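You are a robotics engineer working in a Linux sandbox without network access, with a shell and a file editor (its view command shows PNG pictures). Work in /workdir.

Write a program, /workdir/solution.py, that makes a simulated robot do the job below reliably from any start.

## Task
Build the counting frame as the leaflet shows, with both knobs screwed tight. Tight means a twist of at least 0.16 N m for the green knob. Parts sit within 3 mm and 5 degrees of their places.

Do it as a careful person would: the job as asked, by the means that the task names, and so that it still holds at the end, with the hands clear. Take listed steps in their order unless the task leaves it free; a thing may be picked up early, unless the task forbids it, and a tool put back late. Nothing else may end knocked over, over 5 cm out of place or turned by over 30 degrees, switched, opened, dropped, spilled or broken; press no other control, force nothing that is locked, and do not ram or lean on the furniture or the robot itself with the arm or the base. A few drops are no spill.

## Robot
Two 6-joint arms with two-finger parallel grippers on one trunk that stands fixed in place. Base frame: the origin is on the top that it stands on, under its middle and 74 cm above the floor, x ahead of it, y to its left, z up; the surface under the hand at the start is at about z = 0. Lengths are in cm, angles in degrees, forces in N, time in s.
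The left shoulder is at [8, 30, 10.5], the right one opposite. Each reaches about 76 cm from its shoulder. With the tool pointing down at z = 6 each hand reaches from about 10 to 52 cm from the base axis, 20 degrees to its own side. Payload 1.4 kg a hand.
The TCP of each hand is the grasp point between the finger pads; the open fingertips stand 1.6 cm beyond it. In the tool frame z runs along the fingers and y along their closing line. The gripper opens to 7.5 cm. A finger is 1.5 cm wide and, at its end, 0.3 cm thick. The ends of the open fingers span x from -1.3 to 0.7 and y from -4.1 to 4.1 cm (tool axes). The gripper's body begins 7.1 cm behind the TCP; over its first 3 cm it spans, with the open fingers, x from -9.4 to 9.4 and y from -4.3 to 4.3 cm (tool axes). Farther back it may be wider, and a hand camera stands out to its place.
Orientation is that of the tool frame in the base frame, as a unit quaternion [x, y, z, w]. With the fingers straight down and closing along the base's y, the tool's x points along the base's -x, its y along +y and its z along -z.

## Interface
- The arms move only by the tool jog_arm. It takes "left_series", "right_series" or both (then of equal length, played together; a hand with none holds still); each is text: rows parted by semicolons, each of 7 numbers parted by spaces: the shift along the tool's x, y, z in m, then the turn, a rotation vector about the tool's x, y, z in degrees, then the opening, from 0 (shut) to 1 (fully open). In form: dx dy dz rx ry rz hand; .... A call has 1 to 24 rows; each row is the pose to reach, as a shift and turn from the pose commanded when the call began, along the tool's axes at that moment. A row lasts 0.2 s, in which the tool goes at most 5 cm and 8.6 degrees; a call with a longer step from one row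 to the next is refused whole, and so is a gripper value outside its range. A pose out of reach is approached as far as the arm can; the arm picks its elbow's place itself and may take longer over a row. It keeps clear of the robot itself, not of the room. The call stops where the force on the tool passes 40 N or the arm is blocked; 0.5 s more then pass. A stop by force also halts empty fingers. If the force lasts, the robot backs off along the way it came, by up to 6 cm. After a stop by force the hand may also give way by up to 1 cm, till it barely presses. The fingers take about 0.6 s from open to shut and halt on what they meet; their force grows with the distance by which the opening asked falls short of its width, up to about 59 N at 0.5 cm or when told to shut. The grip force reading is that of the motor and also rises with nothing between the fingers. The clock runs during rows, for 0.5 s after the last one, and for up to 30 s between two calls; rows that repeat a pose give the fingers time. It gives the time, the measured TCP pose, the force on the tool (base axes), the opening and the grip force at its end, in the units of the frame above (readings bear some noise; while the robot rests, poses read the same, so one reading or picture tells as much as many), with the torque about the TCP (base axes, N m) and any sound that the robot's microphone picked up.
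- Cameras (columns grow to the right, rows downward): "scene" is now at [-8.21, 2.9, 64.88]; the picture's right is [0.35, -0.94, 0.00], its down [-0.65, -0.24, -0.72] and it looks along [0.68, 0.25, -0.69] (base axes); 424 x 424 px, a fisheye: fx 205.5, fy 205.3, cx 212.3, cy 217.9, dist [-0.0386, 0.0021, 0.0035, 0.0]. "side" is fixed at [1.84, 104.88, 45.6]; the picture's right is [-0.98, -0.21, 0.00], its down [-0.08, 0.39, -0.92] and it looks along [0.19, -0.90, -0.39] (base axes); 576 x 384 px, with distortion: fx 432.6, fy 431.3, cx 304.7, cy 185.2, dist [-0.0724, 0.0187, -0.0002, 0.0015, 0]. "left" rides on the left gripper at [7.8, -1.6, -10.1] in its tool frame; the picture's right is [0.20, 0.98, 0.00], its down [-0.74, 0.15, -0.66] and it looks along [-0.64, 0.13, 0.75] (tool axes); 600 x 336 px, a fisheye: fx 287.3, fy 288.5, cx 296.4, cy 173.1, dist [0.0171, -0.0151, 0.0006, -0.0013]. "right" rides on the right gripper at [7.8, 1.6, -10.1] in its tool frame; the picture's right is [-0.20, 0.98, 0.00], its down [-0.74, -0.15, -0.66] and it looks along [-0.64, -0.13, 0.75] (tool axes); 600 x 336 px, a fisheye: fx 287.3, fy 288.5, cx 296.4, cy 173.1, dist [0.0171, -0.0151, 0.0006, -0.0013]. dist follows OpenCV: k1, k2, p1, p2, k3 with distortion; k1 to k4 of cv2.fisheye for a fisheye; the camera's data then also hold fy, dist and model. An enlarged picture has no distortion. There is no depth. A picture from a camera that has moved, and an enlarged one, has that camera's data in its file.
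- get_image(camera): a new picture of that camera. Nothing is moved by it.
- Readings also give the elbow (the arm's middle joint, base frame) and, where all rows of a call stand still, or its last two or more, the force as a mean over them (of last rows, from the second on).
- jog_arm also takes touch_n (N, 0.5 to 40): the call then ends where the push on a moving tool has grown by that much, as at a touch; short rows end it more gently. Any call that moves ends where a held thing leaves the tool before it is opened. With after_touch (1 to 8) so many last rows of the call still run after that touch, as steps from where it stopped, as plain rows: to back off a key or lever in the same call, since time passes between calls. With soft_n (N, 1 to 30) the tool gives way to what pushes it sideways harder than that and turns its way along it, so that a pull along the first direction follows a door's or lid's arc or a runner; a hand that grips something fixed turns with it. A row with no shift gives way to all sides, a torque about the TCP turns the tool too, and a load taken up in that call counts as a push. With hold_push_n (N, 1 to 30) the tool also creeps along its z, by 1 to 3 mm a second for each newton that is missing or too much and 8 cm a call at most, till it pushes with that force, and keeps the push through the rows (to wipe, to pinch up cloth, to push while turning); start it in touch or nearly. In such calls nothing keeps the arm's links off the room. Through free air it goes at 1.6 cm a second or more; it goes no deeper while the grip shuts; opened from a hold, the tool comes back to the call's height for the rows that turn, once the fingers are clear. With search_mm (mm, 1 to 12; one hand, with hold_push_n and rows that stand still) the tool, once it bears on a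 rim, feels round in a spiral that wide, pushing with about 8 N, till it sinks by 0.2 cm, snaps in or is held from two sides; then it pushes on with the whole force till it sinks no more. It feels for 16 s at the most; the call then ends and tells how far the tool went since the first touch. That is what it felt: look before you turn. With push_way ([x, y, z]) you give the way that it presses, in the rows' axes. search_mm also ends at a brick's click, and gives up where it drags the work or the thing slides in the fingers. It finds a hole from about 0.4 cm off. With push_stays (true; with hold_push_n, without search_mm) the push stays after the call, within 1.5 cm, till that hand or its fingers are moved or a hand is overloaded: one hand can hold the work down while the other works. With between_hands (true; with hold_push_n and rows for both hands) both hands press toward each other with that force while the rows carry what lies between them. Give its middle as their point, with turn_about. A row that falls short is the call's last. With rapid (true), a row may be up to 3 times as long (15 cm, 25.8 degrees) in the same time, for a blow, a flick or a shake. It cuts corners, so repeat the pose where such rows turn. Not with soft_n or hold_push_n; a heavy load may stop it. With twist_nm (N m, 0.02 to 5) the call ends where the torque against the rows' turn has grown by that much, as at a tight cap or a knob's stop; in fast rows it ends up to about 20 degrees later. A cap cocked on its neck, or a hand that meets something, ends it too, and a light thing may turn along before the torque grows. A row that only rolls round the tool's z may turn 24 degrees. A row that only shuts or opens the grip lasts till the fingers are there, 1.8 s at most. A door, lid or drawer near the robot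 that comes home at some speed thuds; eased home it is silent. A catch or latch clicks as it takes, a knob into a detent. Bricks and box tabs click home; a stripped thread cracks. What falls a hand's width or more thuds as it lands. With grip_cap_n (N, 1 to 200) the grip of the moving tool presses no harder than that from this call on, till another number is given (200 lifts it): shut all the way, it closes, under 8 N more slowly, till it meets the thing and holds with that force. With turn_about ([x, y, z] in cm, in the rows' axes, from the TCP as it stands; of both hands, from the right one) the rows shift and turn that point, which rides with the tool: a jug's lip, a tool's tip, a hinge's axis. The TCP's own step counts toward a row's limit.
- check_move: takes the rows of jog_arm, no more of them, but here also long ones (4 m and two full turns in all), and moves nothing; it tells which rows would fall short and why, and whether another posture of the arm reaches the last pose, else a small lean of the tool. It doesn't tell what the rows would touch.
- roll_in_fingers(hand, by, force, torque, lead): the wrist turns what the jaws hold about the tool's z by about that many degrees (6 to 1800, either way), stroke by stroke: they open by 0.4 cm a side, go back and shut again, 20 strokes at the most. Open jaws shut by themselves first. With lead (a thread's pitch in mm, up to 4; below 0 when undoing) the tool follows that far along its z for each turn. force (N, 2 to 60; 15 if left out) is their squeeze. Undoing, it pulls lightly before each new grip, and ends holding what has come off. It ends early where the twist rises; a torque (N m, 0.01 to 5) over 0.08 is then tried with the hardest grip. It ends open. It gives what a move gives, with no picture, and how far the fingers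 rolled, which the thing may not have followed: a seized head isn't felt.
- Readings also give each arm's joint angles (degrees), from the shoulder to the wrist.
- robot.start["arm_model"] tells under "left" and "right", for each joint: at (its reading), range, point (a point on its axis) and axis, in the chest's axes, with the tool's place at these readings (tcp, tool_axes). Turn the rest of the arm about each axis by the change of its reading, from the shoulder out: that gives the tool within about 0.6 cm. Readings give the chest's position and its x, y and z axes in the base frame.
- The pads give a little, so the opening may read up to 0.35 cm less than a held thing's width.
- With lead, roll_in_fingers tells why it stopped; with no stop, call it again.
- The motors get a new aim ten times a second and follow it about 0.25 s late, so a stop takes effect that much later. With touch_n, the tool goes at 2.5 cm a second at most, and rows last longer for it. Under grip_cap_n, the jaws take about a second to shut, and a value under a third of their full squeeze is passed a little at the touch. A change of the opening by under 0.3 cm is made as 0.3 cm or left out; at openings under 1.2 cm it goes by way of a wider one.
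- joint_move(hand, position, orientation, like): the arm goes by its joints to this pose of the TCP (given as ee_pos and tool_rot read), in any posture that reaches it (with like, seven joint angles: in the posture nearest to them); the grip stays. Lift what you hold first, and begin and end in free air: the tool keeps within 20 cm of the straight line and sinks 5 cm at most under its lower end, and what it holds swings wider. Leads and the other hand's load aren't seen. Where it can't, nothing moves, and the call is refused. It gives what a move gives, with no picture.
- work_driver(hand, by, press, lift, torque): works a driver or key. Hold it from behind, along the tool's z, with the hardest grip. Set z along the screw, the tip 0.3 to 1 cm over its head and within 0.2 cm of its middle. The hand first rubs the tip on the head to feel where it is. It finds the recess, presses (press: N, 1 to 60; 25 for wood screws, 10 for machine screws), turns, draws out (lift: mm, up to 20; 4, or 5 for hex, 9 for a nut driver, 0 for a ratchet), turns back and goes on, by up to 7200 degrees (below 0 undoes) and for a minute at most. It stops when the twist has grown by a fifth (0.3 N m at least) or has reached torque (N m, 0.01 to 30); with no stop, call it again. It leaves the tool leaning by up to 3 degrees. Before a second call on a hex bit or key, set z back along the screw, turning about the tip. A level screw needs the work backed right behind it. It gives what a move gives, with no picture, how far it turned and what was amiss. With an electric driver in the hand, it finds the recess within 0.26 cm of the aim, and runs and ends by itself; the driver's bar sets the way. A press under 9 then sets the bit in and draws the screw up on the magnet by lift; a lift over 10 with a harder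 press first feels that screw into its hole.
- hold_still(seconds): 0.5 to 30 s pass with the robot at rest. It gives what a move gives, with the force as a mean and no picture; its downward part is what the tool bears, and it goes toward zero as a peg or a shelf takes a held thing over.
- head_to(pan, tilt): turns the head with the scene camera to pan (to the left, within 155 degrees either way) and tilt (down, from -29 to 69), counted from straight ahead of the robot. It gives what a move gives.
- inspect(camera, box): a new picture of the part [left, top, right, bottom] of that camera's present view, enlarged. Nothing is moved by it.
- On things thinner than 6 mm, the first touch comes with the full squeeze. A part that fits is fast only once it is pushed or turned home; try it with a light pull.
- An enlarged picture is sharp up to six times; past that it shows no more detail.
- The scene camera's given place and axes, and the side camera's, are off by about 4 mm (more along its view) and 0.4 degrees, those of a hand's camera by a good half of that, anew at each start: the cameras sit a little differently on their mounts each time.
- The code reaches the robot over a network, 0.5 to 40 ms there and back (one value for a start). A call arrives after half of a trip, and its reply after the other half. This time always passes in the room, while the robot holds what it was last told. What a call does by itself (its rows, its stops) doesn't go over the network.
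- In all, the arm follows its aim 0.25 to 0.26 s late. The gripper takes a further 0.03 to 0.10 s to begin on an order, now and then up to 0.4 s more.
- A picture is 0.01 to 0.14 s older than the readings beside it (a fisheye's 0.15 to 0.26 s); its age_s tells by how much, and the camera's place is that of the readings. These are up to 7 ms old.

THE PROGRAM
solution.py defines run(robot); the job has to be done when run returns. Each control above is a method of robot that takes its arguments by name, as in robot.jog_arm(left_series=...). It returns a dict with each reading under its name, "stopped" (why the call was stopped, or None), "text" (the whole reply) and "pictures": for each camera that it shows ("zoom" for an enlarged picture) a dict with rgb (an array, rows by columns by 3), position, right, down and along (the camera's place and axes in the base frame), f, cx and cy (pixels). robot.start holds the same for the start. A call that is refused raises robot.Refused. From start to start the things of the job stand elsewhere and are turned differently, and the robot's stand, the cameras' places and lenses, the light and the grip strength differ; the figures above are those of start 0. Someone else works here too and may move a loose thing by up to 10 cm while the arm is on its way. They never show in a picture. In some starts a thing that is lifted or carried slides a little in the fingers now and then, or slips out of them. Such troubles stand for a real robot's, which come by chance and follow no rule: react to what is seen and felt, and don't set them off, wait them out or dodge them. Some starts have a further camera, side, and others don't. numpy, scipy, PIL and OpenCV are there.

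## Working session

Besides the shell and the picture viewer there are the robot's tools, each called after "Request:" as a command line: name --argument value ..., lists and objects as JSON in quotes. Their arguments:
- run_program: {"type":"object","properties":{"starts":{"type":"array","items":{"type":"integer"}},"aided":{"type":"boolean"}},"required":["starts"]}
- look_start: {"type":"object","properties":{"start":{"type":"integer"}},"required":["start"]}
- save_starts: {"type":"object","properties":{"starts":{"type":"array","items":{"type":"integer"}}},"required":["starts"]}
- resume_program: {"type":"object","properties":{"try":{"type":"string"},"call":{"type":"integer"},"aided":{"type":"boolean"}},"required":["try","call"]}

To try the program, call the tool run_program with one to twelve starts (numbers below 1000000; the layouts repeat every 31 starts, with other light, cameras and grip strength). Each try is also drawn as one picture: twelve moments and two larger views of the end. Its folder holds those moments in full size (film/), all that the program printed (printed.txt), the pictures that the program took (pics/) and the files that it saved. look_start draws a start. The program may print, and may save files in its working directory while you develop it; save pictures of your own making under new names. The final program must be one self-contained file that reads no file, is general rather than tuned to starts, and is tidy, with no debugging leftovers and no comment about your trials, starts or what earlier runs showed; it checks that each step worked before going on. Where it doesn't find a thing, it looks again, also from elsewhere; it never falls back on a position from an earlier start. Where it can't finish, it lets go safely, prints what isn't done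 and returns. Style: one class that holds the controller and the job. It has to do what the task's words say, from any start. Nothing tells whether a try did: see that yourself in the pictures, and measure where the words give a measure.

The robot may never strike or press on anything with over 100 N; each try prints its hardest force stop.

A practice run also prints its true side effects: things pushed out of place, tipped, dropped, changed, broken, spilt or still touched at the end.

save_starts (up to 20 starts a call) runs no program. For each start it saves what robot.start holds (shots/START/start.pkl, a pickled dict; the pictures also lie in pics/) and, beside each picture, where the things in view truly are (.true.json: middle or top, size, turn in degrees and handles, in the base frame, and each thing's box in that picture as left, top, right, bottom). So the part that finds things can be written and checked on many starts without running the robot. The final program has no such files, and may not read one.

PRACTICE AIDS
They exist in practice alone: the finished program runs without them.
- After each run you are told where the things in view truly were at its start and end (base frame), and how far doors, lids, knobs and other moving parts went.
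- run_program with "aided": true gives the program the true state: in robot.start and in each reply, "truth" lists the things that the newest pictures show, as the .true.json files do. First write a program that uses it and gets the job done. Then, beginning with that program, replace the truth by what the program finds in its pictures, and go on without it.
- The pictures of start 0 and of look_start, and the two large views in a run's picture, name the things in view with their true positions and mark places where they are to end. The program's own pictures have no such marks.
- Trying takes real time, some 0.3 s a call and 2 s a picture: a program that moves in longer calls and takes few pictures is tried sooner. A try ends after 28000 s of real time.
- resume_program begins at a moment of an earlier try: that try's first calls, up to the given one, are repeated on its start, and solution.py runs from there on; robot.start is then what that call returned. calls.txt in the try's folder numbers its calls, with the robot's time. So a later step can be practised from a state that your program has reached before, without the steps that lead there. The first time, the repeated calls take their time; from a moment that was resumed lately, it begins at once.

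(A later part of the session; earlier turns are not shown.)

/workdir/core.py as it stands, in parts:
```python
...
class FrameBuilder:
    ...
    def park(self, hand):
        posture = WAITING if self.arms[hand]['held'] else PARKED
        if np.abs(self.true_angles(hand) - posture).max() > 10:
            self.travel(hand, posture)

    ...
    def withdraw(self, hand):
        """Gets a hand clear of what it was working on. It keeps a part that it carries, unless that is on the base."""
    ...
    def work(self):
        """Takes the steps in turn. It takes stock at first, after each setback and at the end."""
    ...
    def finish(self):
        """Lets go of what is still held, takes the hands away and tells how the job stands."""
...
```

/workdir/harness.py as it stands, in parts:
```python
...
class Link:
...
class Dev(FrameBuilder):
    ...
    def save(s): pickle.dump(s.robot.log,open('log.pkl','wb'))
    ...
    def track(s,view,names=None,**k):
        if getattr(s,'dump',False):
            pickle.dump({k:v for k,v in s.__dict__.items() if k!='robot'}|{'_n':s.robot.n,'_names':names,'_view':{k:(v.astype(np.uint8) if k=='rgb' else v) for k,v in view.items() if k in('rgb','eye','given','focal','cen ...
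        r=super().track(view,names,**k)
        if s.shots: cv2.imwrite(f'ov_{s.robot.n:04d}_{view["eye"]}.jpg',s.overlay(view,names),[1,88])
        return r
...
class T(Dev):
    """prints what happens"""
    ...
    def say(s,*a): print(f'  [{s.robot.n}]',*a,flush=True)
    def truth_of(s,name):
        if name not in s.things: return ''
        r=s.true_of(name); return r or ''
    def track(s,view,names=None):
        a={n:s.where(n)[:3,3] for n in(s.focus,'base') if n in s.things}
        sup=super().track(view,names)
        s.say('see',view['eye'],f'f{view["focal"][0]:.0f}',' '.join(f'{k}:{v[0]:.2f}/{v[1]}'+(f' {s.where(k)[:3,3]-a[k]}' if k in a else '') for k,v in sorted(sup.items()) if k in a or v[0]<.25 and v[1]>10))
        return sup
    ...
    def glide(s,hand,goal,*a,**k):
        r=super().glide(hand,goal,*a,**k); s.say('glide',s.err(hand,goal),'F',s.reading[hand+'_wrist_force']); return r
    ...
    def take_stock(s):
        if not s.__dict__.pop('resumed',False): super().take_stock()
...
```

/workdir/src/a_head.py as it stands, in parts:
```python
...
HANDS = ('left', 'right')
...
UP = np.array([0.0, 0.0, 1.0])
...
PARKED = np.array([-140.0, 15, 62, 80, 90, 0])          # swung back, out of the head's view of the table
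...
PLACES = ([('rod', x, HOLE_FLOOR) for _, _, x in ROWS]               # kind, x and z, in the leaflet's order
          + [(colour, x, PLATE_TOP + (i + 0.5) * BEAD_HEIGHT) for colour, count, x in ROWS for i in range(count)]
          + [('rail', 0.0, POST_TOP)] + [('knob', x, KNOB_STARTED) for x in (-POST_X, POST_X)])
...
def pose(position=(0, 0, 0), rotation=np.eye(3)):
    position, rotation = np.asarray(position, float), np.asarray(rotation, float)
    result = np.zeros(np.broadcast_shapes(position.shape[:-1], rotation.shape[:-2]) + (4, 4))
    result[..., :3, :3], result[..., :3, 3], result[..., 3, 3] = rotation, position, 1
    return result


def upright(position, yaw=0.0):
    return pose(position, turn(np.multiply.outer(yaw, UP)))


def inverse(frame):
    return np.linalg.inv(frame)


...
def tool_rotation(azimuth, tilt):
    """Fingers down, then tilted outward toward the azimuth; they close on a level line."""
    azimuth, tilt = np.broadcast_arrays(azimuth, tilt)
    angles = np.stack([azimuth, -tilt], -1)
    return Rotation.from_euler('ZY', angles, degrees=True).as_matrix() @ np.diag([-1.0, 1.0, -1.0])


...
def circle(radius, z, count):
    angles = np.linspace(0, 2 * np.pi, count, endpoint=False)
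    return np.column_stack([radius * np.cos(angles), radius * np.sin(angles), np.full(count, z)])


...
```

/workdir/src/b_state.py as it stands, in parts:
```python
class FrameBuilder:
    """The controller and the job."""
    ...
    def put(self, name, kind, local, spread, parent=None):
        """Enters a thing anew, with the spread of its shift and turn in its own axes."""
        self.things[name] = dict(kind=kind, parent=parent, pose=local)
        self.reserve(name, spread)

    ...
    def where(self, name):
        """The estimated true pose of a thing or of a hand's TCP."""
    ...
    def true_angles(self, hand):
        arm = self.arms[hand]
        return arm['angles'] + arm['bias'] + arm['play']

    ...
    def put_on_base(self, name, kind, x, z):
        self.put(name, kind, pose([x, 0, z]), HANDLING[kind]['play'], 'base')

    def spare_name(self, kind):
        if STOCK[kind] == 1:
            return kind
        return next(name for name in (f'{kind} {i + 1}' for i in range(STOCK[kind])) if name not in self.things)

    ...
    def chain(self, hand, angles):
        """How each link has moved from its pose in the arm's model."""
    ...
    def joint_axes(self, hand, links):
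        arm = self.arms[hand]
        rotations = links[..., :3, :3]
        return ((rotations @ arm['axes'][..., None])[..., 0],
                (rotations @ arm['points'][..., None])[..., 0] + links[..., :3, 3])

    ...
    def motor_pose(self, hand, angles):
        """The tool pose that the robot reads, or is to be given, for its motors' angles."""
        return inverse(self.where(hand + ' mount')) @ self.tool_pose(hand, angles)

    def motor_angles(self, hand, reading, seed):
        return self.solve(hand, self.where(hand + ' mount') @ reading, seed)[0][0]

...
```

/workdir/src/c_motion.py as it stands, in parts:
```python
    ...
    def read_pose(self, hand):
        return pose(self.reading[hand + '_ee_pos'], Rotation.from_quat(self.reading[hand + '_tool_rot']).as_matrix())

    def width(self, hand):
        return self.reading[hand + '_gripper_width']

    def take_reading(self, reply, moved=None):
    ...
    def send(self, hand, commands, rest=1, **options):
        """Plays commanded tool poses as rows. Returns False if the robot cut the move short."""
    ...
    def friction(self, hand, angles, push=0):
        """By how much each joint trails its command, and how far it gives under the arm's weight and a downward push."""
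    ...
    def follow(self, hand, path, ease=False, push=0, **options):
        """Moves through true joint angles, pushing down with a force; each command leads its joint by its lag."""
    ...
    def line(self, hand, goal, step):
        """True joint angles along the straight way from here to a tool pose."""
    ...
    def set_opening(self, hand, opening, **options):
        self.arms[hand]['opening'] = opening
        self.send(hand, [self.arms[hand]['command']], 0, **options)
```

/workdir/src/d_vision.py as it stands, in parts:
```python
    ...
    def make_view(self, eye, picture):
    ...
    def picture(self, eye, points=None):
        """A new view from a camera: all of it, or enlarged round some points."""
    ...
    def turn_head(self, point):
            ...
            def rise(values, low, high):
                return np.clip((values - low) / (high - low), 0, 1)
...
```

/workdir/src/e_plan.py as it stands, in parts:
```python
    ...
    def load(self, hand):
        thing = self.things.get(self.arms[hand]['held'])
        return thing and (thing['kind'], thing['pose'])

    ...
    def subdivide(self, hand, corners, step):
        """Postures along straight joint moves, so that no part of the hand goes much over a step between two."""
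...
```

View /tmp/a.png

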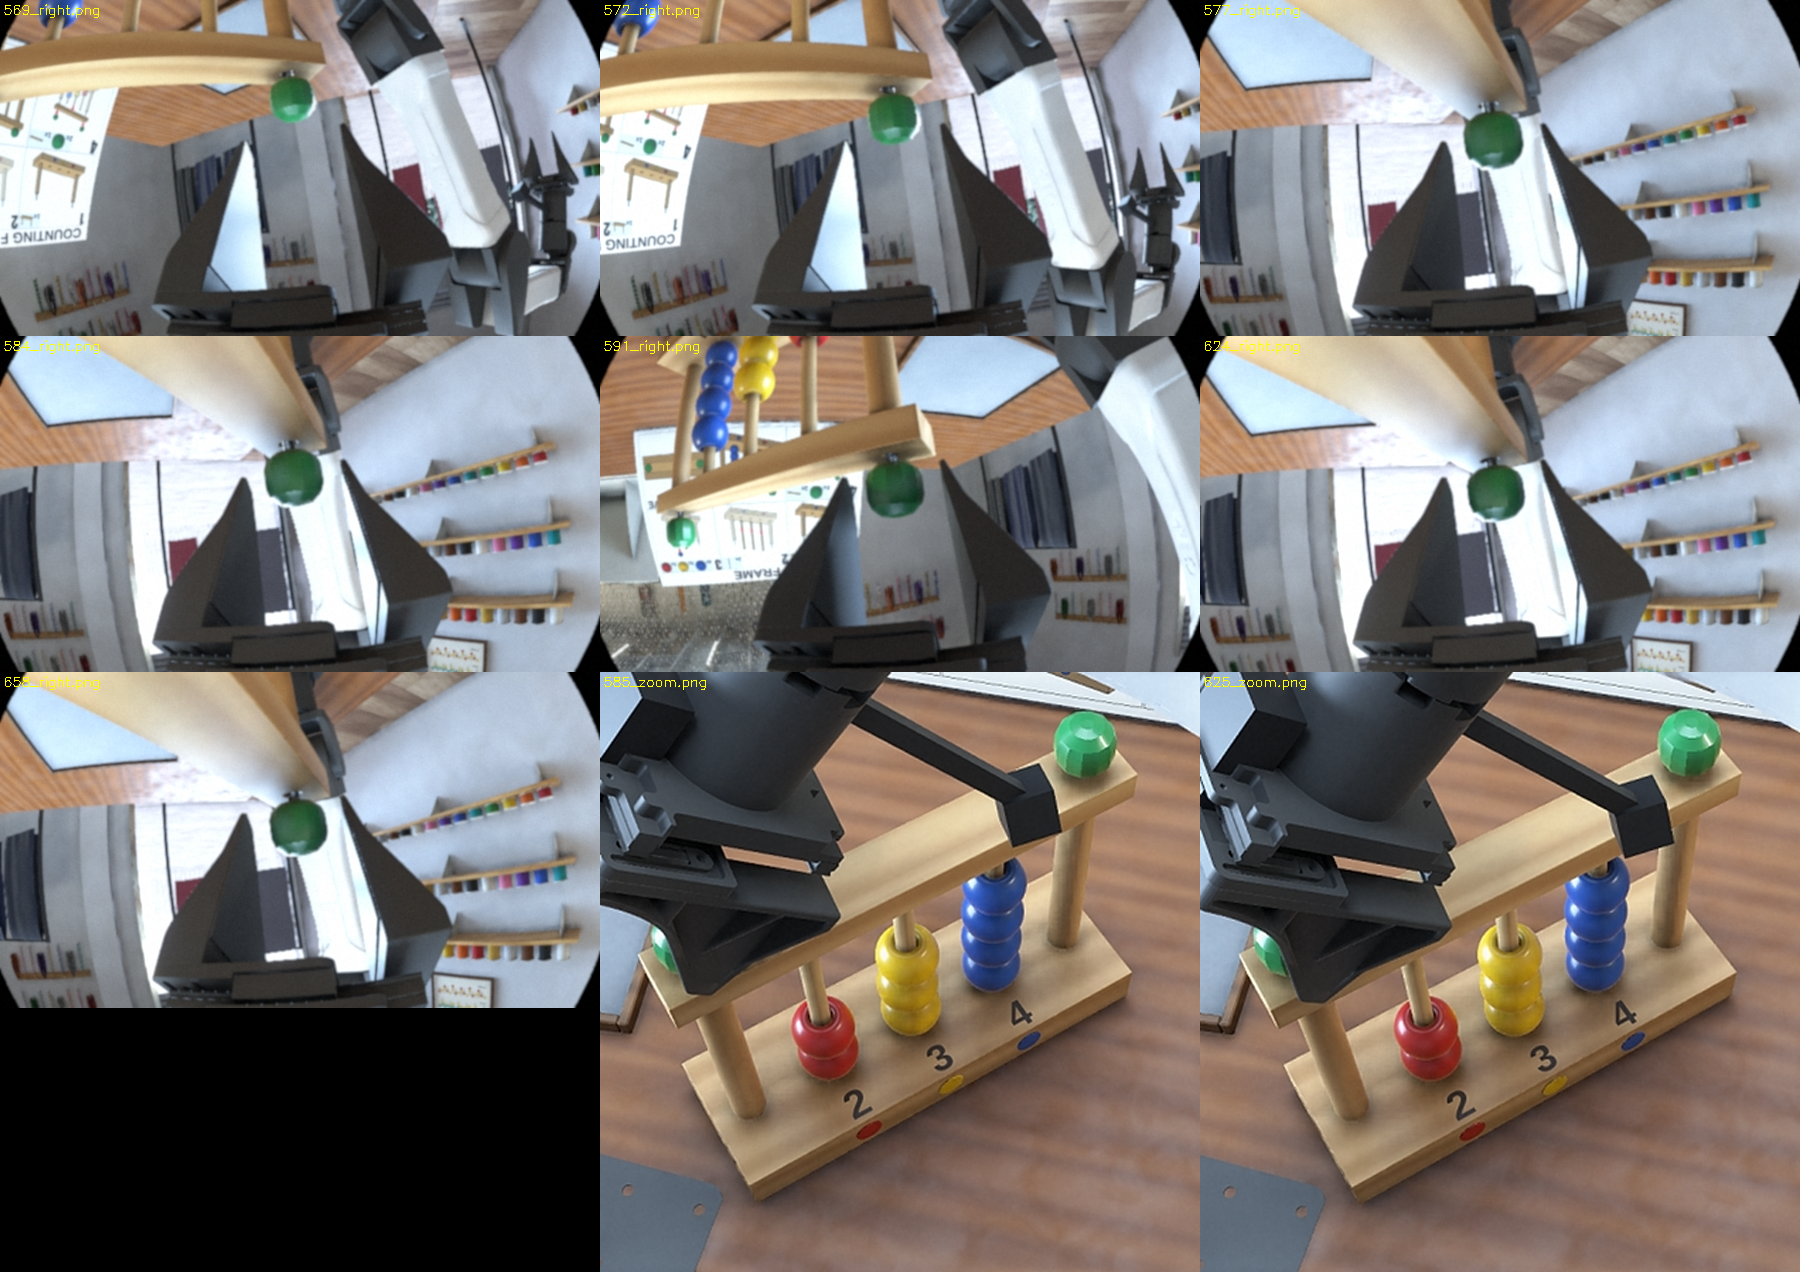

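```bash
cd /workdir; ls shots | tr '\n' ' '; cat >> harness.py <<'E'

def go_fresh(robot,start,dump=True,cls=None,turned=None):
    """resume an unlogged try: a new controller, from the saved start and the present readings"""
    link=Link(robot); now=robot.start; link.start=pickle.load(open(f'/workdir/shots/{start}/start.pkl','rb'))
    d=(cls or T)(link); d.dump=dump; link.truth=now.get('truth')
    for h in HANDS: d.track(d.make_view(h,link.start['pictures'][h]),[h+' finger+',h+' finger-'])
    d.take_reading(now)
    for h,a in d.arms.items(): a['command']=d.read_pose(h); a['opening']=d.width(h)
    d.picture('scene')
    try:
        d.take_stock(); d.turned.update(turned or {}); d.resumed=True; d.work(); d.finish()
    finally:
        d.save(); print('real time',round(time.time()-T.t0),'calls',d.robot.n,'t',d.robot.t)
E
cp solution.py /workdir/fallback_031.py
cat > solution.py <<'E'
import sys; sys.path.insert(0,'/workdir')
from harness import *
class U(T):
    allswings=True
    def shut(s,hand,name):
        s.say('shut at',(inverse(s.where(hand))@s.where(name))[:3,3],'tcp',s.where(hand)[:3,3],s.truth_of(name),'F',s.reading[hand+'_wrist_force'])
        try: super().shut(hand,name)
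        finally: s.say('width',s.width(hand))
    def attempt(s,*a):
        r=super().attempt(*a)
        if not r: s.setbacks+=3
        return r
def run(robot):
    go_fresh(robot,12,cls=U,turned={-9.8:130,9.8:130})
E
```

```text
0 1 10 11 12 13 14 15 16 17 18 19 2 20 21 22 23 25 26 27 28 29 3 30 4 5 6 7 8 9 
```

Request:
resume_program --try "031_start12" --call 513 --aided true

```text
start 12: the program ran to its end; ended at 1054 s after 92 calls; force stops 0; side effects: none; picture: runs/032_start12/film.png
truly, at the start (base frame, cm): counting frame base middle [20.5, 13.1, 9.3], turned -43.0 degrees; wooden rod middle [25.0, -14.0, 8.5], turned -61.0 degrees; wooden rod middle [27.2, -17.9, 8.5], turned -61.0 degrees; wooden rod middle [29.4, -21.8, 8.5], turned -61.0 degrees; red wooden bead middle [26.4, 41.0, 1.8], turned -83.0 degrees; red wooden bead middle [20.8, 33.9, 1.8], turned -83.0 degrees; yellow wooden bead middle [19.3, 46.6, 1.8], turned -83.0 degrees; yellow wooden bead middle [33.5, 35.4, 1.8], turned -83.0 degrees; yellow wooden bead middle [25.6, 47.3, 1.8], turned -83.0 degrees; blue wooden bead middle [20.0, 40.2, 1.8], turned -83.0 degrees; blue wooden bead middle [27.1, 34.6, 1.8], turned -83.0 degrees; blue wooden bead middle [32.0, 48.1, 1.8], turned -83.0 degrees; blue wooden bead middle [32.7, 41.7, 1.8], turned -83.0 degrees; top rail middle [40.3, 15.0, 0.9], turned -82.0 degrees; green knob middle [18.4, -2.6, 1.2], turned -173.0 degrees; green knob middle [17.5, -13.2, 1.2], turned 173.0 degrees
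truly, at the end (base frame, cm): counting frame base middle [20.5, 13.1, 9.3], turned -43.0 degrees; wooden rod middle [20.4, 13.1, 8.7], turned -15.0 degrees; wooden rod middle [24.1, 9.7, 8.7], turned -44.0 degrees; wooden rod middle [16.8, 16.5, 8.7], turned -13.0 degrees; red wooden bead middle [16.8, 16.5, 4.1], turned -173.0 degrees; red wooden bead middle [16.8, 16.5, 6.7], turned -81.0 degrees; yellow wooden bead middle [20.5, 13.1, 9.3], turned 157.0 degrees; yellow wooden bead middle [20.4, 13.1, 4.1], turned -145.0 degrees; yellow wooden bead middle [20.4, 13.1, 6.7], turned -153.0 degrees; blue wooden bead middle [24.1, 9.6, 11.9], turned 157.0 degrees; blue wooden bead middle [24.2, 9.6, 4.1], turned -153.0 degrees; blue wooden bead middle [24.1, 9.6, 9.3], turned -155.0 degrees; blue wooden bead middle [24.2, 9.7, 6.7], turned -153.0 degrees; top rail middle [20.5, 13.1, 16.7], turned -43.0 degrees; green knob middle [13.3, 19.8, 19.3], turned 167.0 degrees; green knob middle [27.6, 6.4, 19.3], turned 156.0 degrees
  ] lean 0.0
== fit_rod('rod', -5.0, 0.7) real 553: call 48 t=948.2
Setback: a part is missing.
  [56] see scene f893 base:0.46/439 [-0.81  0.47 -0.  ]
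  [56] see scene f893 base:0.47/425 [ 0.  0. -0.] rod 1:0.05/46
  [56] shows scene rod 1 [ 0.05 46.  ]
  [56] see scene f206 base:0.30/143 [ 0.04  0.01 -0.  ]
  [56] see scene f395 
  [56] see scene f453 base:0.41/247 [ 0.  0. -0.]
  [56] see scene f442 base:0.44/97 [-0.  0. -0.]
  [56] see scene f494 
  [56] see scene f561 base:0.44/293 [-0.  0.  0.]
  [56] see scene f514 base:0.37/125 [ 0.  0. -0.]
  [58] travel left  [-2. -0. 61. 85. 87. -2.] 3.3
  [59] see left f287 
  [60] see left f287 
  [62] travel left  [-139.   16.   62.   81.   91.    1.] 3.0
  [64] travel right  [ 2.  0. 62. 84. 91.  1.] 2.8
  [65] see right f287 
  [66] see right f287 
  [68] travel right  [-140.   14.   63.   80.   89.   -1.] 3.2
  [70] travel left  [-42.   1.  59.  85.  87.  -1.] 2.6
  [71] see left f287 
  [72] see left f287 
  [74] travel left  [-139.   17.   62.   80.   91.    1.] 3.0
  [76] travel right  [-38.  -0.  61.  85.  92.   1.] 2.4
  [77] see right f287 
  [78] see right f287 
  [80] travel right  [-140.   14.   63.   80.   89.   -1.] 2.5
  [82] travel left  [34. -0. 61. 85. 88. -2.] 3.3
  [83] see left f287 
  [84] see left f287 
  [86] travel left  [-139.   17.   62.   80.   91.    1.] 3.7
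  [88] travel right  [36.  1. 60. 85. 91.  1.] 3.3
  [89] see right f287 base:0.05/15 [ 0.  0. -0.] knob 2:0.00/12
  [90] see right f287 base:0.09/16 [0.01 0.   0.  ] knob 2:0.00/12
  [92] travel right  [-140.   14.   63.   80.   89.   -1.] 3.5
SURVEY wanting ['rail', 'rod', 'red', 'yellow', 'blue']
     base: true [20.5, 13.1, 9.3] yaw -43.0 tilt 0 | est-true [ 0.34  0.19 -0.  ] lean 0.0
     knob 1: true [13.3, 19.8, 19.3] yaw 167.0 tilt 0 | est-true [ 10.52   7.99 -18.1 ] lean 0.0
     knob 2: true [27.6, 6.4, 19.3] yaw 156.0 tilt 0 | est-true [ 16.76   2.7  -18.1 ] lean 0.0
     blue 1: true [24.2, 9.6, 4.1] yaw -153.0 tilt 0 | est-true [15.37 32.25 -2.3 ] lean 0.0
== shift_base() real 615: call 92 t=1054.2
  done base: true [20.5, 13.1, 9.3] yaw -43.0 tilt 0 | est-true [ 0.34  0.19 -0.  ] lean 0.0
== fit_rod('rod', -5.0, 0.7) real 615: call 92 t=1054.2
Setback: a part is missing.
Not done: a rod, a rod, a rod, a red bead, a red bead, a yellow bead, a yellow bead, a yellow bead, a blue bead, a blue bead, a blue bead, a blue bead, a rail, a knob, a knob, tightening a knob, tightening a knob.
real time 615 calls 92 t 1054.2
```

```bash
cd /workdir; python3 - <<'E'
s=open('harness.py').read()
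s=s.replace("        d.take_stock(); d.turned.update","""        for h in HANDS: d.withdraw(h); d.park(h)
        d.turn_head([25,5,0]); d.picture('scene'); t=[t for t in link.truth if 'base' in t['name']][0]
        d.put('base','base',upright([*t['centre'][:2],0],t['yaw']),[.7,.7,0,0,0,2])
        for kind,x,z in PLACES: d.put_on_base(d.spare_name(kind),kind,x,z)
        d.take_stock(); d.turned.update""")
open('harness.py','w').write(s)
E
```

```text
(no output)
```

Request:
resume_program --try "031_start12" --call 513 --aided true

```text
start 12: the program ran to its end; ended at 975 s after 69 calls; force stops 0; side effects: none; picture: runs/033_start12/film.png
truly, at the start (base frame, cm): counting frame base middle [20.5, 13.1, 9.3], turned -43.0 degrees; wooden rod middle [25.0, -14.0, 8.5], turned -61.0 degrees; wooden rod middle [27.2, -17.9, 8.5], turned -61.0 degrees; wooden rod middle [29.4, -21.8, 8.5], turned -61.0 degrees; red wooden bead middle [26.4, 41.0, 1.8], turned -83.0 degrees; red wooden bead middle [20.8, 33.9, 1.8], turned -83.0 degrees; yellow wooden bead middle [19.3, 46.6, 1.8], turned -83.0 degrees; yellow wooden bead middle [33.5, 35.4, 1.8], turned -83.0 degrees; yellow wooden bead middle [25.6, 47.3, 1.8], turned -83.0 degrees; blue wooden bead middle [20.0, 40.2, 1.8], turned -83.0 degrees; blue wooden bead middle [27.1, 34.6, 1.8], turned -83.0 degrees; blue wooden bead middle [32.0, 48.1, 1.8], turned -83.0 degrees; blue wooden bead middle [32.7, 41.7, 1.8], turned -83.0 degrees; top rail middle [40.3, 15.0, 0.9], turned -82.0 degrees; green knob middle [18.4, -2.6, 1.2], turned -173.0 degrees; green knob middle [17.5, -13.2, 1.2], turned 173.0 degrees
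truly, at the end (base frame, cm): counting frame base middle [19.8, 12.6, 9.3], turned -54.0 degrees; wooden rod middle [19.8, 12.6, 8.7], turned -23.0 degrees; wooden rod middle [22.7, 8.5, 8.7], turned -58.0 degrees; wooden rod middle [16.9, 16.7, 8.7], turned -22.0 degrees; red wooden bead middle [16.9, 16.7, 4.1], turned 177.0 degrees; red wooden bead middle [16.9, 16.7, 6.7], turned -92.0 degrees; yellow wooden bead middle [19.8, 12.7, 9.3], turned 148.0 degrees; yellow wooden bead middle [19.8, 12.7, 4.1], turned -154.0 degrees; yellow wooden bead middle [19.8, 12.7, 6.7], turned -165.0 degrees; blue wooden bead middle [22.7, 8.5, 11.9], turned 151.0 degrees; blue wooden bead middle [22.7, 8.5, 4.1], turned -163.0 degrees; blue wooden bead middle [22.7, 8.6, 9.3], turned -163.0 degrees; blue wooden bead middle [22.7, 8.5, 6.7], turned -163.0 degrees; top rail middle [19.7, 12.6, 16.7], turned -54.0 degrees; green knob middle [14.1, 20.6, 19.3], turned 155.0 degrees; green knob middle [25.5, 4.7, 19.3], turned 145.0 degrees
t-true [ 0.1   0.05 -0.01] lean 0.0
     yellow 2: true [20.3, 12.9, 6.7] yaw -160.0 tilt 0 | est-true [ 0.12  0.12 -0.  ] lean 0.0
     yellow 3: true [20.3, 12.9, 9.3] yaw 152.0 tilt 0 | est-true [0.15 0.03 0.02] lean 0.0
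     blue 1: true [23.5, 9.0, 4.1] yaw -159.0 tilt 0 | est-true [ 0.22  0.09 -0.01] lean 0.0
     blue 2: true [23.5, 9.0, 6.7] yaw -159.0 tilt 0 | est-true [ 0.16  0.09 -0.02] lean 0.0
     blue 3: true [23.5, 9.0, 9.3] yaw -160.0 tilt 0 | est-true [ 0.1   0.08 -0.02] lean 0.0
     blue 4: true [23.5, 9.0, 11.9] yaw 154.0 tilt 0 | est-true [ 0.11  0.05 -0.01] lean 0.0
     rail: true [20.2, 12.8, 16.7] yaw -49.0 tilt 0 | est-true [ 0.21  0.14 -0.09] lean 0.0
     knob 1: true [13.9, 20.3, 19.3] yaw 160.0 tilt 0 | est-true [ 0.14  0.08 -0.04] lean 0.0
     knob 2: true [26.6, 5.4, 19.3] yaw 150.0 tilt 0 | est-true [ 0.18  0.1  -0.1 ] lean 0.0
== tighten(-9.8,) real 57: call 43 t=905.2
APPROACH right knob 1 [13.92 19.6  19.95] tilt 43
  [46] travel right [ 0.58  0.35 -0.8 ] rot [-0.7  0.4 -1.5] [81. 18. 67. 51. 89.  5.] 4.9
  [47] confirm right ['base'] 0.56/15 | 0.57/15 [ 0.02 -0.   -0.  ]
  [48] confirm scene ['base'] 0.66/263 | 0.66/263 [-0.01  0.01  0.  ]
  [49] glide [ 0.2   0.48 -0.45] rot [0.  0.6 0. ] F [-0.1, 0.4, 3.0]
  [50] confirm right ['base'] 0.63/20 | 0.63/20 [ 0.    0.09 -0.  ]
  [51] glide [ 0.34  0.22 -0.74] rot [-0.6  0.3 -0.1] F [-0.2, -2.4, 0.8]
  [55] settle x4 0.31 -> 0.43
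  [56] nod short -1.44 F [1.4, 5.5, 1.9] knob 1: true [13.9, 20.3, 19.3] yaw 160.0 tilt 0 | est-true [ 0.14  0.17 -0.04] lean 0.0
  [56] at knob 1: true [13.9, 20.3, 19.3] yaw 160.0 tilt 0 | est-true [ 0.14  0.17 -0.04] lean 0.0
  [57] swing None 0 True [ 95. 123.] M [-0.02, -0.06, -0.08] F [-3.3, -4.9, -2.7] z 19.26 true [13.9, 20.3, 19.3] yaw 160.0 tilt 0 | est-true [ 0.14  0.17 -0.04] lean 0.0 true [20.3, 12.8, 9.3] yaw -49.0 tilt 0 
  [58] confirm right ['base'] 0.69/6 | 0.68/6 [0.04 0.02 0.  ]
  [59] confirm scene ['base'] 0.65/294 | 0.65/294 [-0.01 -0.05  0.  ]
  [63] settle x4 0.52 -> 0.24
  [63] shut at [-2.07  0.71 -2.15] tcp [14.58 20.56 16.23] knob 1: true [13.9, 20.3, 19.3] yaw 160.0 tilt 0 | est-true [ 0.17  0.14 -0.05] lean 0.0 F [-1.1, -2.9, -0.4]
  [64] width 3.16
Setback: the right hand has not got hold of the knob 1.
  [66] glide [0.33 0.19 2.12] rot [ 2.7 -1.3 -0.3] F [-2.9, -4.2, -1.5]
  [69] travel right  [-140.   13.   63.   79.   90.    3.] 5.0
Not done: tightening a knob, tightening a knob.
real time 103 calls 69 t 975.2
```

```bash
cd /workdir; grep -v "^     " runs/033_start12/printed.txt | sed -n '8,40p' | cut -c1-220; cat t37.py; python3 t37.py 033_start12 right 44 64
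```

```text
  [13] see scene f456 base:0.63/153 [-0.02 -0.    0.  ]
  [13] see scene f445 base:0.68/64 [-0.  0. -0.]
  [13] see scene f497 
  [13] see scene f561 base:0.65/187 [-0. -0.  0.]
  [13] see scene f514 base:0.63/62 [0. 0. 0.]
SURVEY wanting []
== tighten(-9.8,) real 14: call 13 t=847.9
APPROACH right knob 1 [13.29 19.05 19.95] tilt 43
  [16] travel right [ 0.3   0.31 -0.51] rot [-0.8 -0.3 -0.4] [81. 18. 68. 52. 91. -0.] 5.3
  [17] confirm right ['base'] 0.71/19 | 0.71/19 [-0.01 -0.03 -0.  ]
  [18] confirm scene ['base'] 0.67/255 | 0.67/255 [-0.  0.  0.]
  [19] glide [-0.13  0.44 -0.28] rot [-0.3  0.3  0.3] F [1.1, 0.4, 2.0]
  [20] confirm right ['base'] 0.58/20 | 0.59/20 [-0.1   0.09 -0.  ]
  [21] glide [-0.01  0.21 -0.66] rot [-0.9  0.   0.4] F [0.6, -3.2, 0.0]
  [22] nod short -0.82 F [0.9, 2.0, -1.5] knob 1: true [13.3, 19.8, 19.3] yaw 167.0 tilt 0 | est-true [-0.02  0.11 -0.01] lean 0.0
  [22] at knob 1: true [13.3, 19.8, 19.3] yaw 167.0 tilt 0 | est-true [-0.02  0.11 -0.01] lean 0.0
  [23] swing None 0 True [ 98. 130.] M [0.01, -0.07, -0.09] F [-5.2, -10.9, -6.9] z 19.29 true [13.3, 19.8, 19.3] yaw 167.0 tilt 0 | est-true [-0.02  0.11 -0.01] lean 0.0 true [20.5, 13.1, 9.3] yaw -43.0 tilt 0 
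  [24] confirm right ['base'] 0.60/7 | 0.68/6 [ 0.08  0.02 -0.  ]
  [25] confirm scene ['base'] 0.65/294 | 0.65/294 [ 0.04 -0.02 -0.  ]
  [29] settle x4 0.51 -> 0.33
  [29] shut at [-1.54  0.77 -1.25] tcp [14.12 20.07 17.28] knob 1: true [13.3, 19.8, 19.3] yaw 167.0 tilt 0 | est-true [ 0.09  0.08 -0.03] lean 0.0 F [-3.8, -8.2, -3.0]
  [30] width 3.16
Setback: the right hand has not got hold of the knob 1.
  [32] glide [ 0.27  0.4  -0.57] rot [-0.6  0.5  0.3] F [0.7, 2.4, 2.2]
  [35] travel right  [-141.   13.   64.   78.   89.    3.] 5.3
  [43] see scene f884 base:0.65/300 [-0.79  0.53 -0.  ] knob 1:0.77/29 [-0.6   0.7  -0.01]
  [43] see scene f206 base:0.39/71 [ 0.01  0.01 -0.  ] knob 1:0.70/12 [ 0.01  0.01 -0.  ]
  [43] see scene f395 
  [43] see scene f453 base:0.63/152 [0.   0.01 0.  ] knob 1:0.86/15 [ 0.  0. -0.]
  [43] see scene f447 base:0.60/61 [-0.  0. -0.] knob 1:0.87/15 [0. 0. 0.]
  [43] see scene f494 
  [43] see scene f560 base:0.65/188 [-0.  0.  0.] knob 1:0.89/12 [ 0.  0. -0.]
  [43] see scene f512 base:0.63/61 [0. 0. 0.] knob 1:0.86/17 [0. 0. 0.]
import pickle,sys,numpy as np
from core import *
np.set_printoptions(precision=2,suppress=True,linewidth=170)
log=pickle.load(open(f'runs/{sys.argv[1]}/log.pkl','rb')); h=sys.argv[2]
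for n,name,k,r in log:
    if int(sys.argv[3])<=n<=int(sys.argv[4]) and name=='jog_arm':
        R=Rotation.from_quat(r[h+'_tool_rot']).as_matrix(); kn=[t for t in r.get('truth',[]) if 'knob' in t['name'] and t['centre'][2]>15]
        print(n,f"az {heading(R[:,1])-90:.1f}",'w',r[h+'_gripper_width'],'gf',r[h+'_grip_force'],'M',r[h+'_torque'],'F',r[h+'_wrist_force'],r[h+'_joint angles'],[(t['centre'],t['yaw']) for t in kn][-1:],r[h+'_ee_pos'])
44 az -47.3 w 4.56 gf 0.1 M [0.03, 0.11, 0.07] F [-3.5, 2.8, -3.3] [-44.6, 14.2, 0.0, 67.0, 66.3, 89.4, 3.6] [([26.6, 5.4, 19.3], 150.0)] [35.47, -58.44, 23.16]
45 az 46.7 w 4.56 gf 0.0 M [-0.13, 0.01, -0.02] F [-5.5, -6.1, -5.3] [49.8, 18.0, 0.0, 67.2, 55.2, 89.3, 4.5] [([26.6, 5.4, 19.3], 150.0)] [35.3, 5.47, 22.37]
46 az 77.6 w 4.56 gf 0.0 M [-0.1, 0.01, -0.01] F [0.7, -0.9, 1.9] [80.7, 18.2, 0.0, 66.7, 51.4, 89.4, 4.9] [([26.6, 5.4, 19.3], 150.0)] [13.18, 16.99, 23.3]
49 az 79.3 w 4.56 gf 0.0 M [-0.1, 0.02, -0.08] F [-0.1, 0.4, 3.0] [80.7, 20.9, 0.0, 66.9, 47.8, 88.0, 4.1] [([26.6, 5.4, 19.3], 150.0)] [13.03, 18.81, 21.84]
51 az 79.0 w 4.56 gf 0.1 M [-0.07, 0.1, 0.03] F [-0.2, -2.4, 0.8] [80.8, 23.5, 0.0, 67.0, 45.6, 88.4, 4.0] [([26.6, 5.4, 19.3], 150.0)] [13.33, 20.01, 20.12]
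52 az 79.1 w 4.56 gf 0.1 M [0.02, -0.02, -0.02] F [-0.4, -4.1, -1.6] [80.9, 23.5, 0.0, 66.8, 45.6, 88.3, 4.0] [([26.6, 5.4, 19.3], 150.0)] [13.24, 20.11, 20.3]
53 az 79.2 w 4.56 gf 0.0 M [0.01, 0.01, -0.01] F [0.2, -3.5, -1.0] [81.1, 23.8, 0.0, 66.2, 45.9, 88.6, 4.1] [([26.6, 5.4, 19.3], 150.0)] [13.11, 20.2, 20.39]
54 az 79.1 w 4.56 gf 0.1 M [0.08, -0.02, -0.04] F [-1.2, -5.5, -1.7] [81.1, 24.2, 0.0, 65.6, 46.3, 88.7, 4.1] [([26.6, 5.4, 19.3], 150.0)] [13.17, 20.29, 20.3]
55 az 78.9 w 4.56 gf 0.0 M [0.04, -0.05, -0.05] F [-1.2, -6.6, -2.3] [81.1, 24.5, 0.0, 66.1, 45.9, 88.8, 4.1] [([26.6, 5.4, 19.3], 150.0)] [13.2, 20.39, 19.84]
56 az 79.0 w 4.56 gf 0.0 M [0.0, 0.05, 0.0] F [1.4, 5.5, 1.9] [81.3, 24.1, 0.0, 66.0, 45.9, 88.9, 4.2] [([26.6, 5.4, 19.3], 150.0)] [13.08, 20.35, 20.2]
57 az -238.8 w 4.56 gf 0.1 M [-0.02, -0.06, -0.08] F [-3.3, -4.9, -2.7] [73.7, 37.7, 0.0, 42.3, 67.8, 57.5, -36.9] [([26.6, 5.4, 19.3], 150.0)] [13.7, 20.28, 20.36]
60 az -238.9 w 4.56 gf 0.0 M [-0.04, -0.02, -0.03] F [-0.9, -2.3, 0.0] [73.6, 38.2, 0.0, 43.7, 66.8, 57.6, -36.9] [([26.6, 5.4, 19.3], 150.0)] [13.83, 20.45, 19.24]
61 az -238.9 w 4.56 gf 0.0 M [0.04, -0.03, -0.04] F [-3.8, -8.9, -4.4] [73.6, 38.5, 0.0, 44.1, 66.8, 57.4, -36.9] [([26.6, 5.4, 19.3], 150.0)] [13.86, 20.41, 18.86]
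62 az -239.1 w 4.56 gf 0.6 M [-0.05, 0.0, -0.03] F [-0.5, -1.8, 1.0] [73.5, 39.6, 0.0, 43.2, 67.5, 57.5, -36.7] [([26.6, 5.4, 19.3], 150.0)] [13.9, 20.47, 18.33]
63 az -238.7 w 4.56 gf 0.8 M [-0.02, 0.04, 0.02] F [-1.1, -2.9, -0.4] [73.4, 41.0, 0.0, 43.3, 67.9, 56.5, -36.9] [([26.6, 5.4, 19.3], 150.0)] [13.79, 20.46, 17.09]
64 az -237.7 w 3.16 gf 52.2 M [0.08, 0.02, 0.09] F [-0.7, 0.3, 1.4] [73.4, 41.0, 0.0, 43.1, 67.7, 55.5, -37.5] [([25.5, 4.7, 19.3], 145.0)] [13.53, 20.63, 17.33]
```

```bash
cd /workdir; cat > t40.py <<'E'
from harness import *
import glob
rows=[]
for run in ['022_start0','028_start10','028_start3','029_start1','029_start4','029_start17','029_start28','030_start28','030_start6','033_start12']:
    last={}
    for f in sorted(glob.glob(f'runs/{run}/tr_*.pkl')):
        d=pickle.load(open(f,'rb')); b=FrameBuilder.__new__(FrameBuilder); b.__dict__.update(d)
        for h,a in b.arms.items():
            key=a['command'].tobytes()
            if last.get(h)==key or a.get('engaged'): continue
            last[h]=key
            c=b.motor_angles(h,a['command'],a['angles']); links=b.chain(h,a['angles']); axes,points=b.joint_axes(h,links)
            reach=((points[2]+points[3])/2-points[1])@np.cross(axes[1],UP)
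            tcp=(b.where(h)[:3,3]-points[1])@np.cross(axes[1],UP)
            lag,sag=b.friction(h,a['angles'])
            rows.append((run,h,reach,tcp,a['way'].copy(),c-a['angles'],lag,sag,a['trim'].copy(),d['_n']))
pickle.dump(rows,open('/tmp/fr.pkl','wb'))
E
python3 t40.py; cat > /tmp/p.py <<'E'
import pickle,numpy as np,cv2
rows=pickle.load(open('/tmp/fr.pkl','rb')); runs=sorted({r[0] for r in rows})
im=np.full((4*330,5*380,3),255,np.uint8)
for i,run in enumerate(runs):
  for j,h in enumerate(('left','right')):
    ox,oy=(i%5)*380,((i//5)*2+j)*330
    P=lambda x,y:(int(ox+20+abs(x)*8),int(oy+165-y*40))
    for y in range(-3,4): cv2.line(im,P(0,y),P(42,y),(220,220,220),1)
    for x in range(0,41,10): cv2.line(im,P(x,-3.5),P(x,3.5),(220,220,220),1)
    for w in(-1,1): cv2.line(im,P(0,w*.43),P(42,w*(.43+.042*42)-.42),(0,160,0),1)
    cv2.putText(im,run+' '+h,(ox+20,oy+15),0,.5,(0,0,0),1)
    for r in rows:
        if r[0]==run and r[1]==h: cv2.circle(im,P(r[2],r[5][1]),2,{1:(0,0,255),-1:(255,0,0),0:(0,0,0)}[int(r[4][1])],-1)
cv2.imwrite('/tmp/a.png',im)
E
python3 /tmp/p.py
```

```text
(no output)
```

View /tmp/a.png

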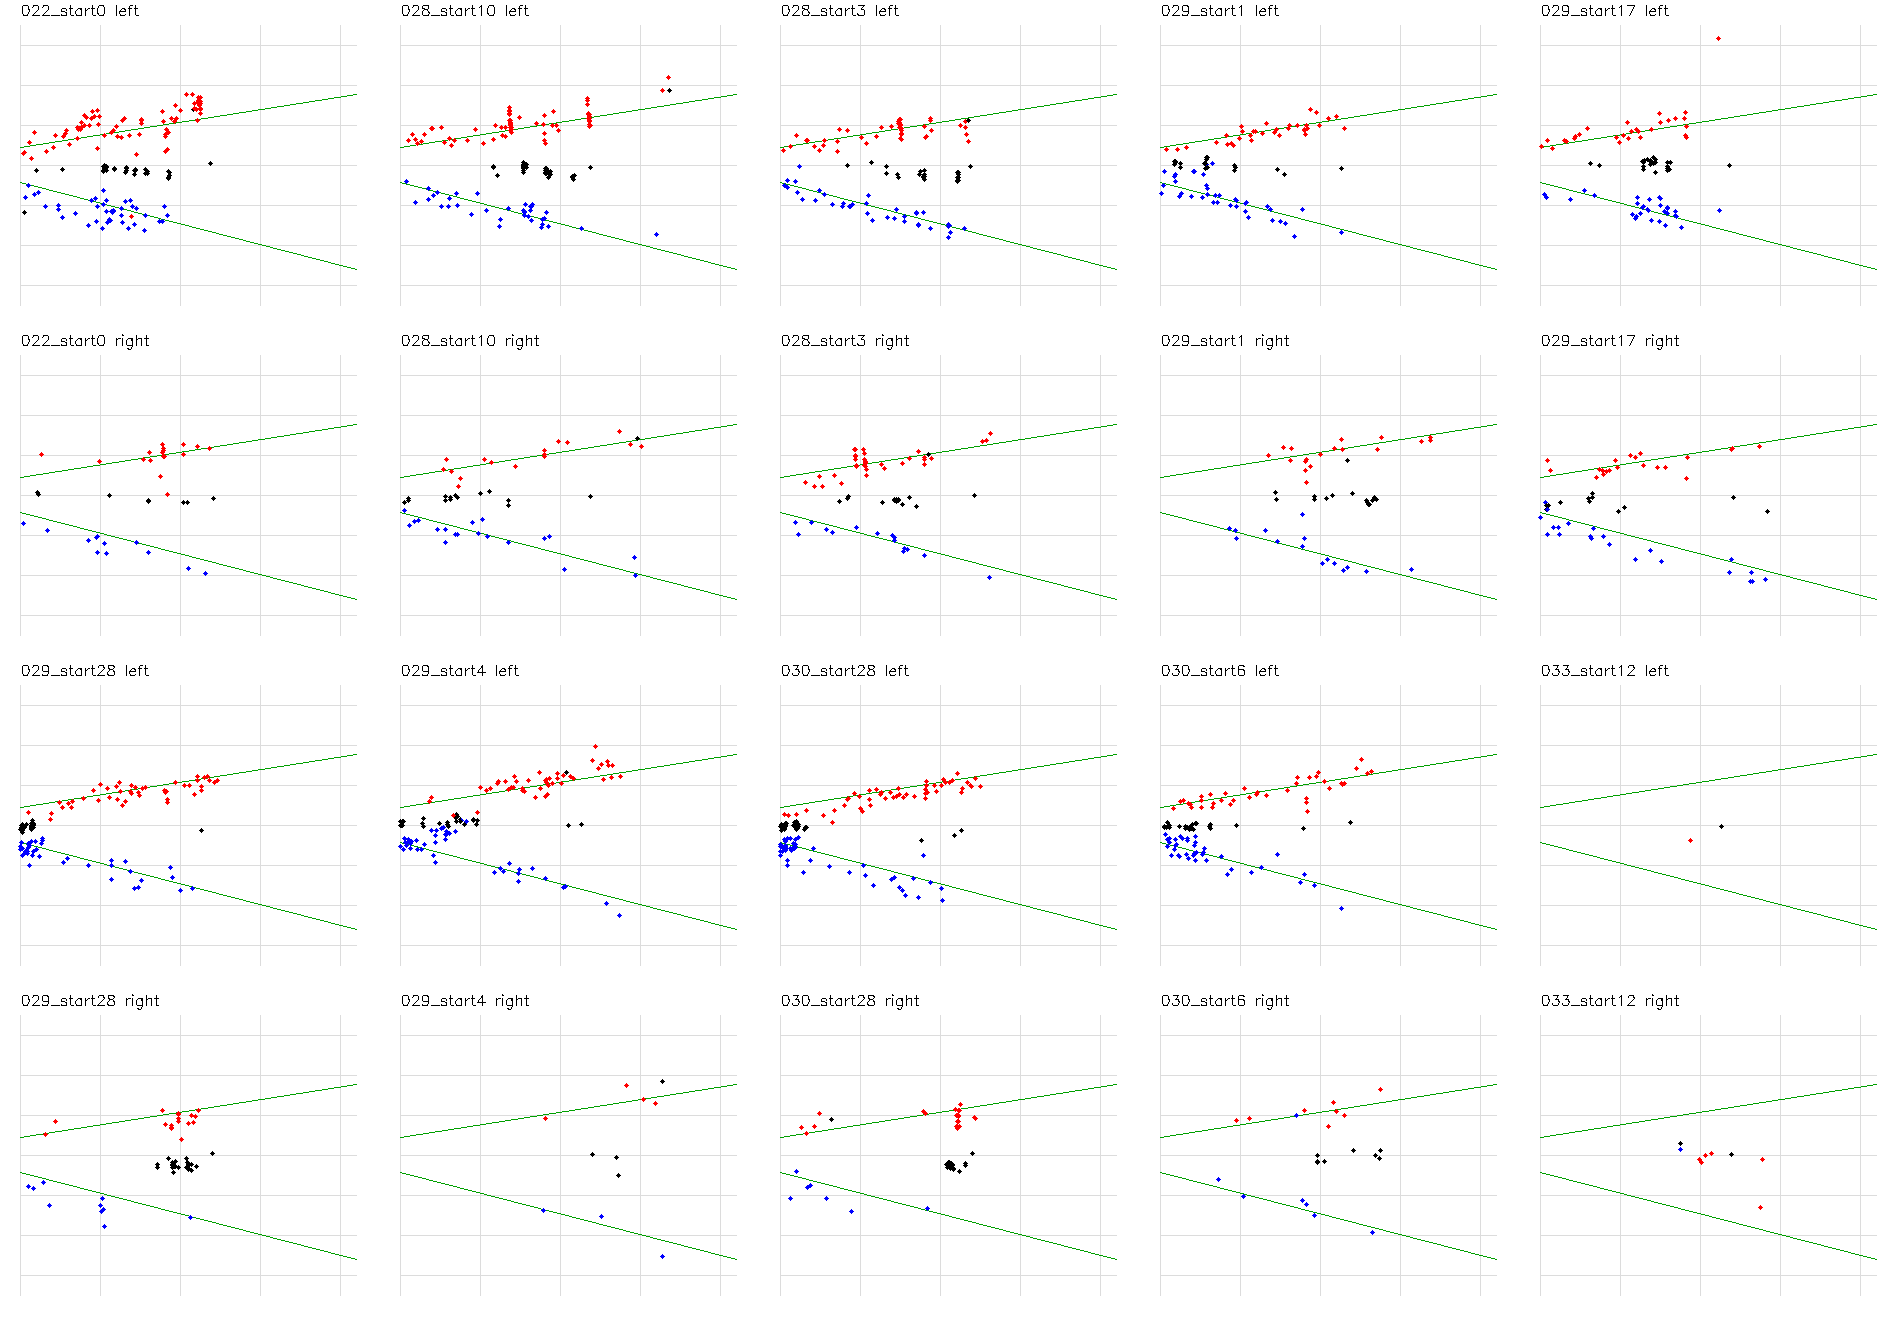

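```bash
cd /workdir; cat > solution.py <<'E'
import sys; sys.path.insert(0,'/workdir')
from harness import *
def run(robot):
    s=T(robot); h='right'; a=s.arms[h]
    def dither(tag):
        c=s.motor_angles(h,a['command'],a['angles']); lag,sag=s.friction(h,a['angles'])
        before=a['angles'].copy()
        swing=np.append(np.linspace(3.2,0.9,12)*(-1.0)**np.arange(12),0)
        s.send(h,s.motor_pose(h,c+np.outer(swing,lag*[1,1,1,-1,1,1])),0); a['way']=np.zeros(6)
        print(tag,'angles+sag-command',a['angles']+sag-c,'moved',a['angles']-before)
    def jm():
        t=time.time(); r=s.reading; before=a['angles'].copy(); t0=s.robot.t
        a['command']=s.read_pose(h)
        s.take_reading(s.robot.joint_move(hand=h,position=r[h+'_ee_pos'],orientation=r[h+'_tool_rot'],like=r[h+'_joint angles']),h)
        print('joint_move moved',a['angles']-before,'t',s.robot.t-t0,s.reading['text'][:0])
    s.rise(h); dither('start')
    s.glide(h,pose([25,-50,14],tool_rotation(-50,10)),1.5); dither('moved'); s.set_opening(h,0)
    jm(); dither('after jm'); 
    s.glide(h,pose([25,-50,12],tool_rotation(-50,10)),1.5); jm(); dither('after jm 2')
    s.glide(h,pose([25,-50,3],tool_rotation(-50,10)),1.5)
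    s.glide(h,pose([25,-50,-9],tool_rotation(-50,10)),.6); print('stop',s.reading['stopped'],s.reading[h+'_ee_pos'],s.reading[h+'_wrist_force'])
    s.glide(h,pose([25,-50,14],tool_rotation(-50,10)),1.5); dither('after force stop'); jm(); dither('after jm 3')
    s.glide(h,pose([25,-50,3],tool_rotation(-50,10)),1.5)
    s.glide(h,pose([25,-50,-3],tool_rotation(-50,10)),.6,touch_n=8); print('stop',s.reading['stopped'],s.reading[h+'_ee_pos'],s.reading[h+'_wrist_force'])
    s.glide(h,pose([25,-50,14],tool_rotation(-50,10)),1.5); dither('after touch stop'); jm(); dither('after jm 4')
    s.glide(h,pose([25,-50,14],tool_rotation(30,20)),3,twist_nm=.02); print('stop',s.reading['stopped'],s.reading[h+'_ee_pos'],s.reading[h+'_wrist_force'])
    dither('after twist stop'); jm(); dither('after jm 5')
    s.follow(h,s.subdivide(h,[s.true_angles(h),PARKED],2.8),ease=True); dither('parked'); jm(); dither('after jm 6')
    print(s.reading['text'])
E
```

```text
(no output)
```

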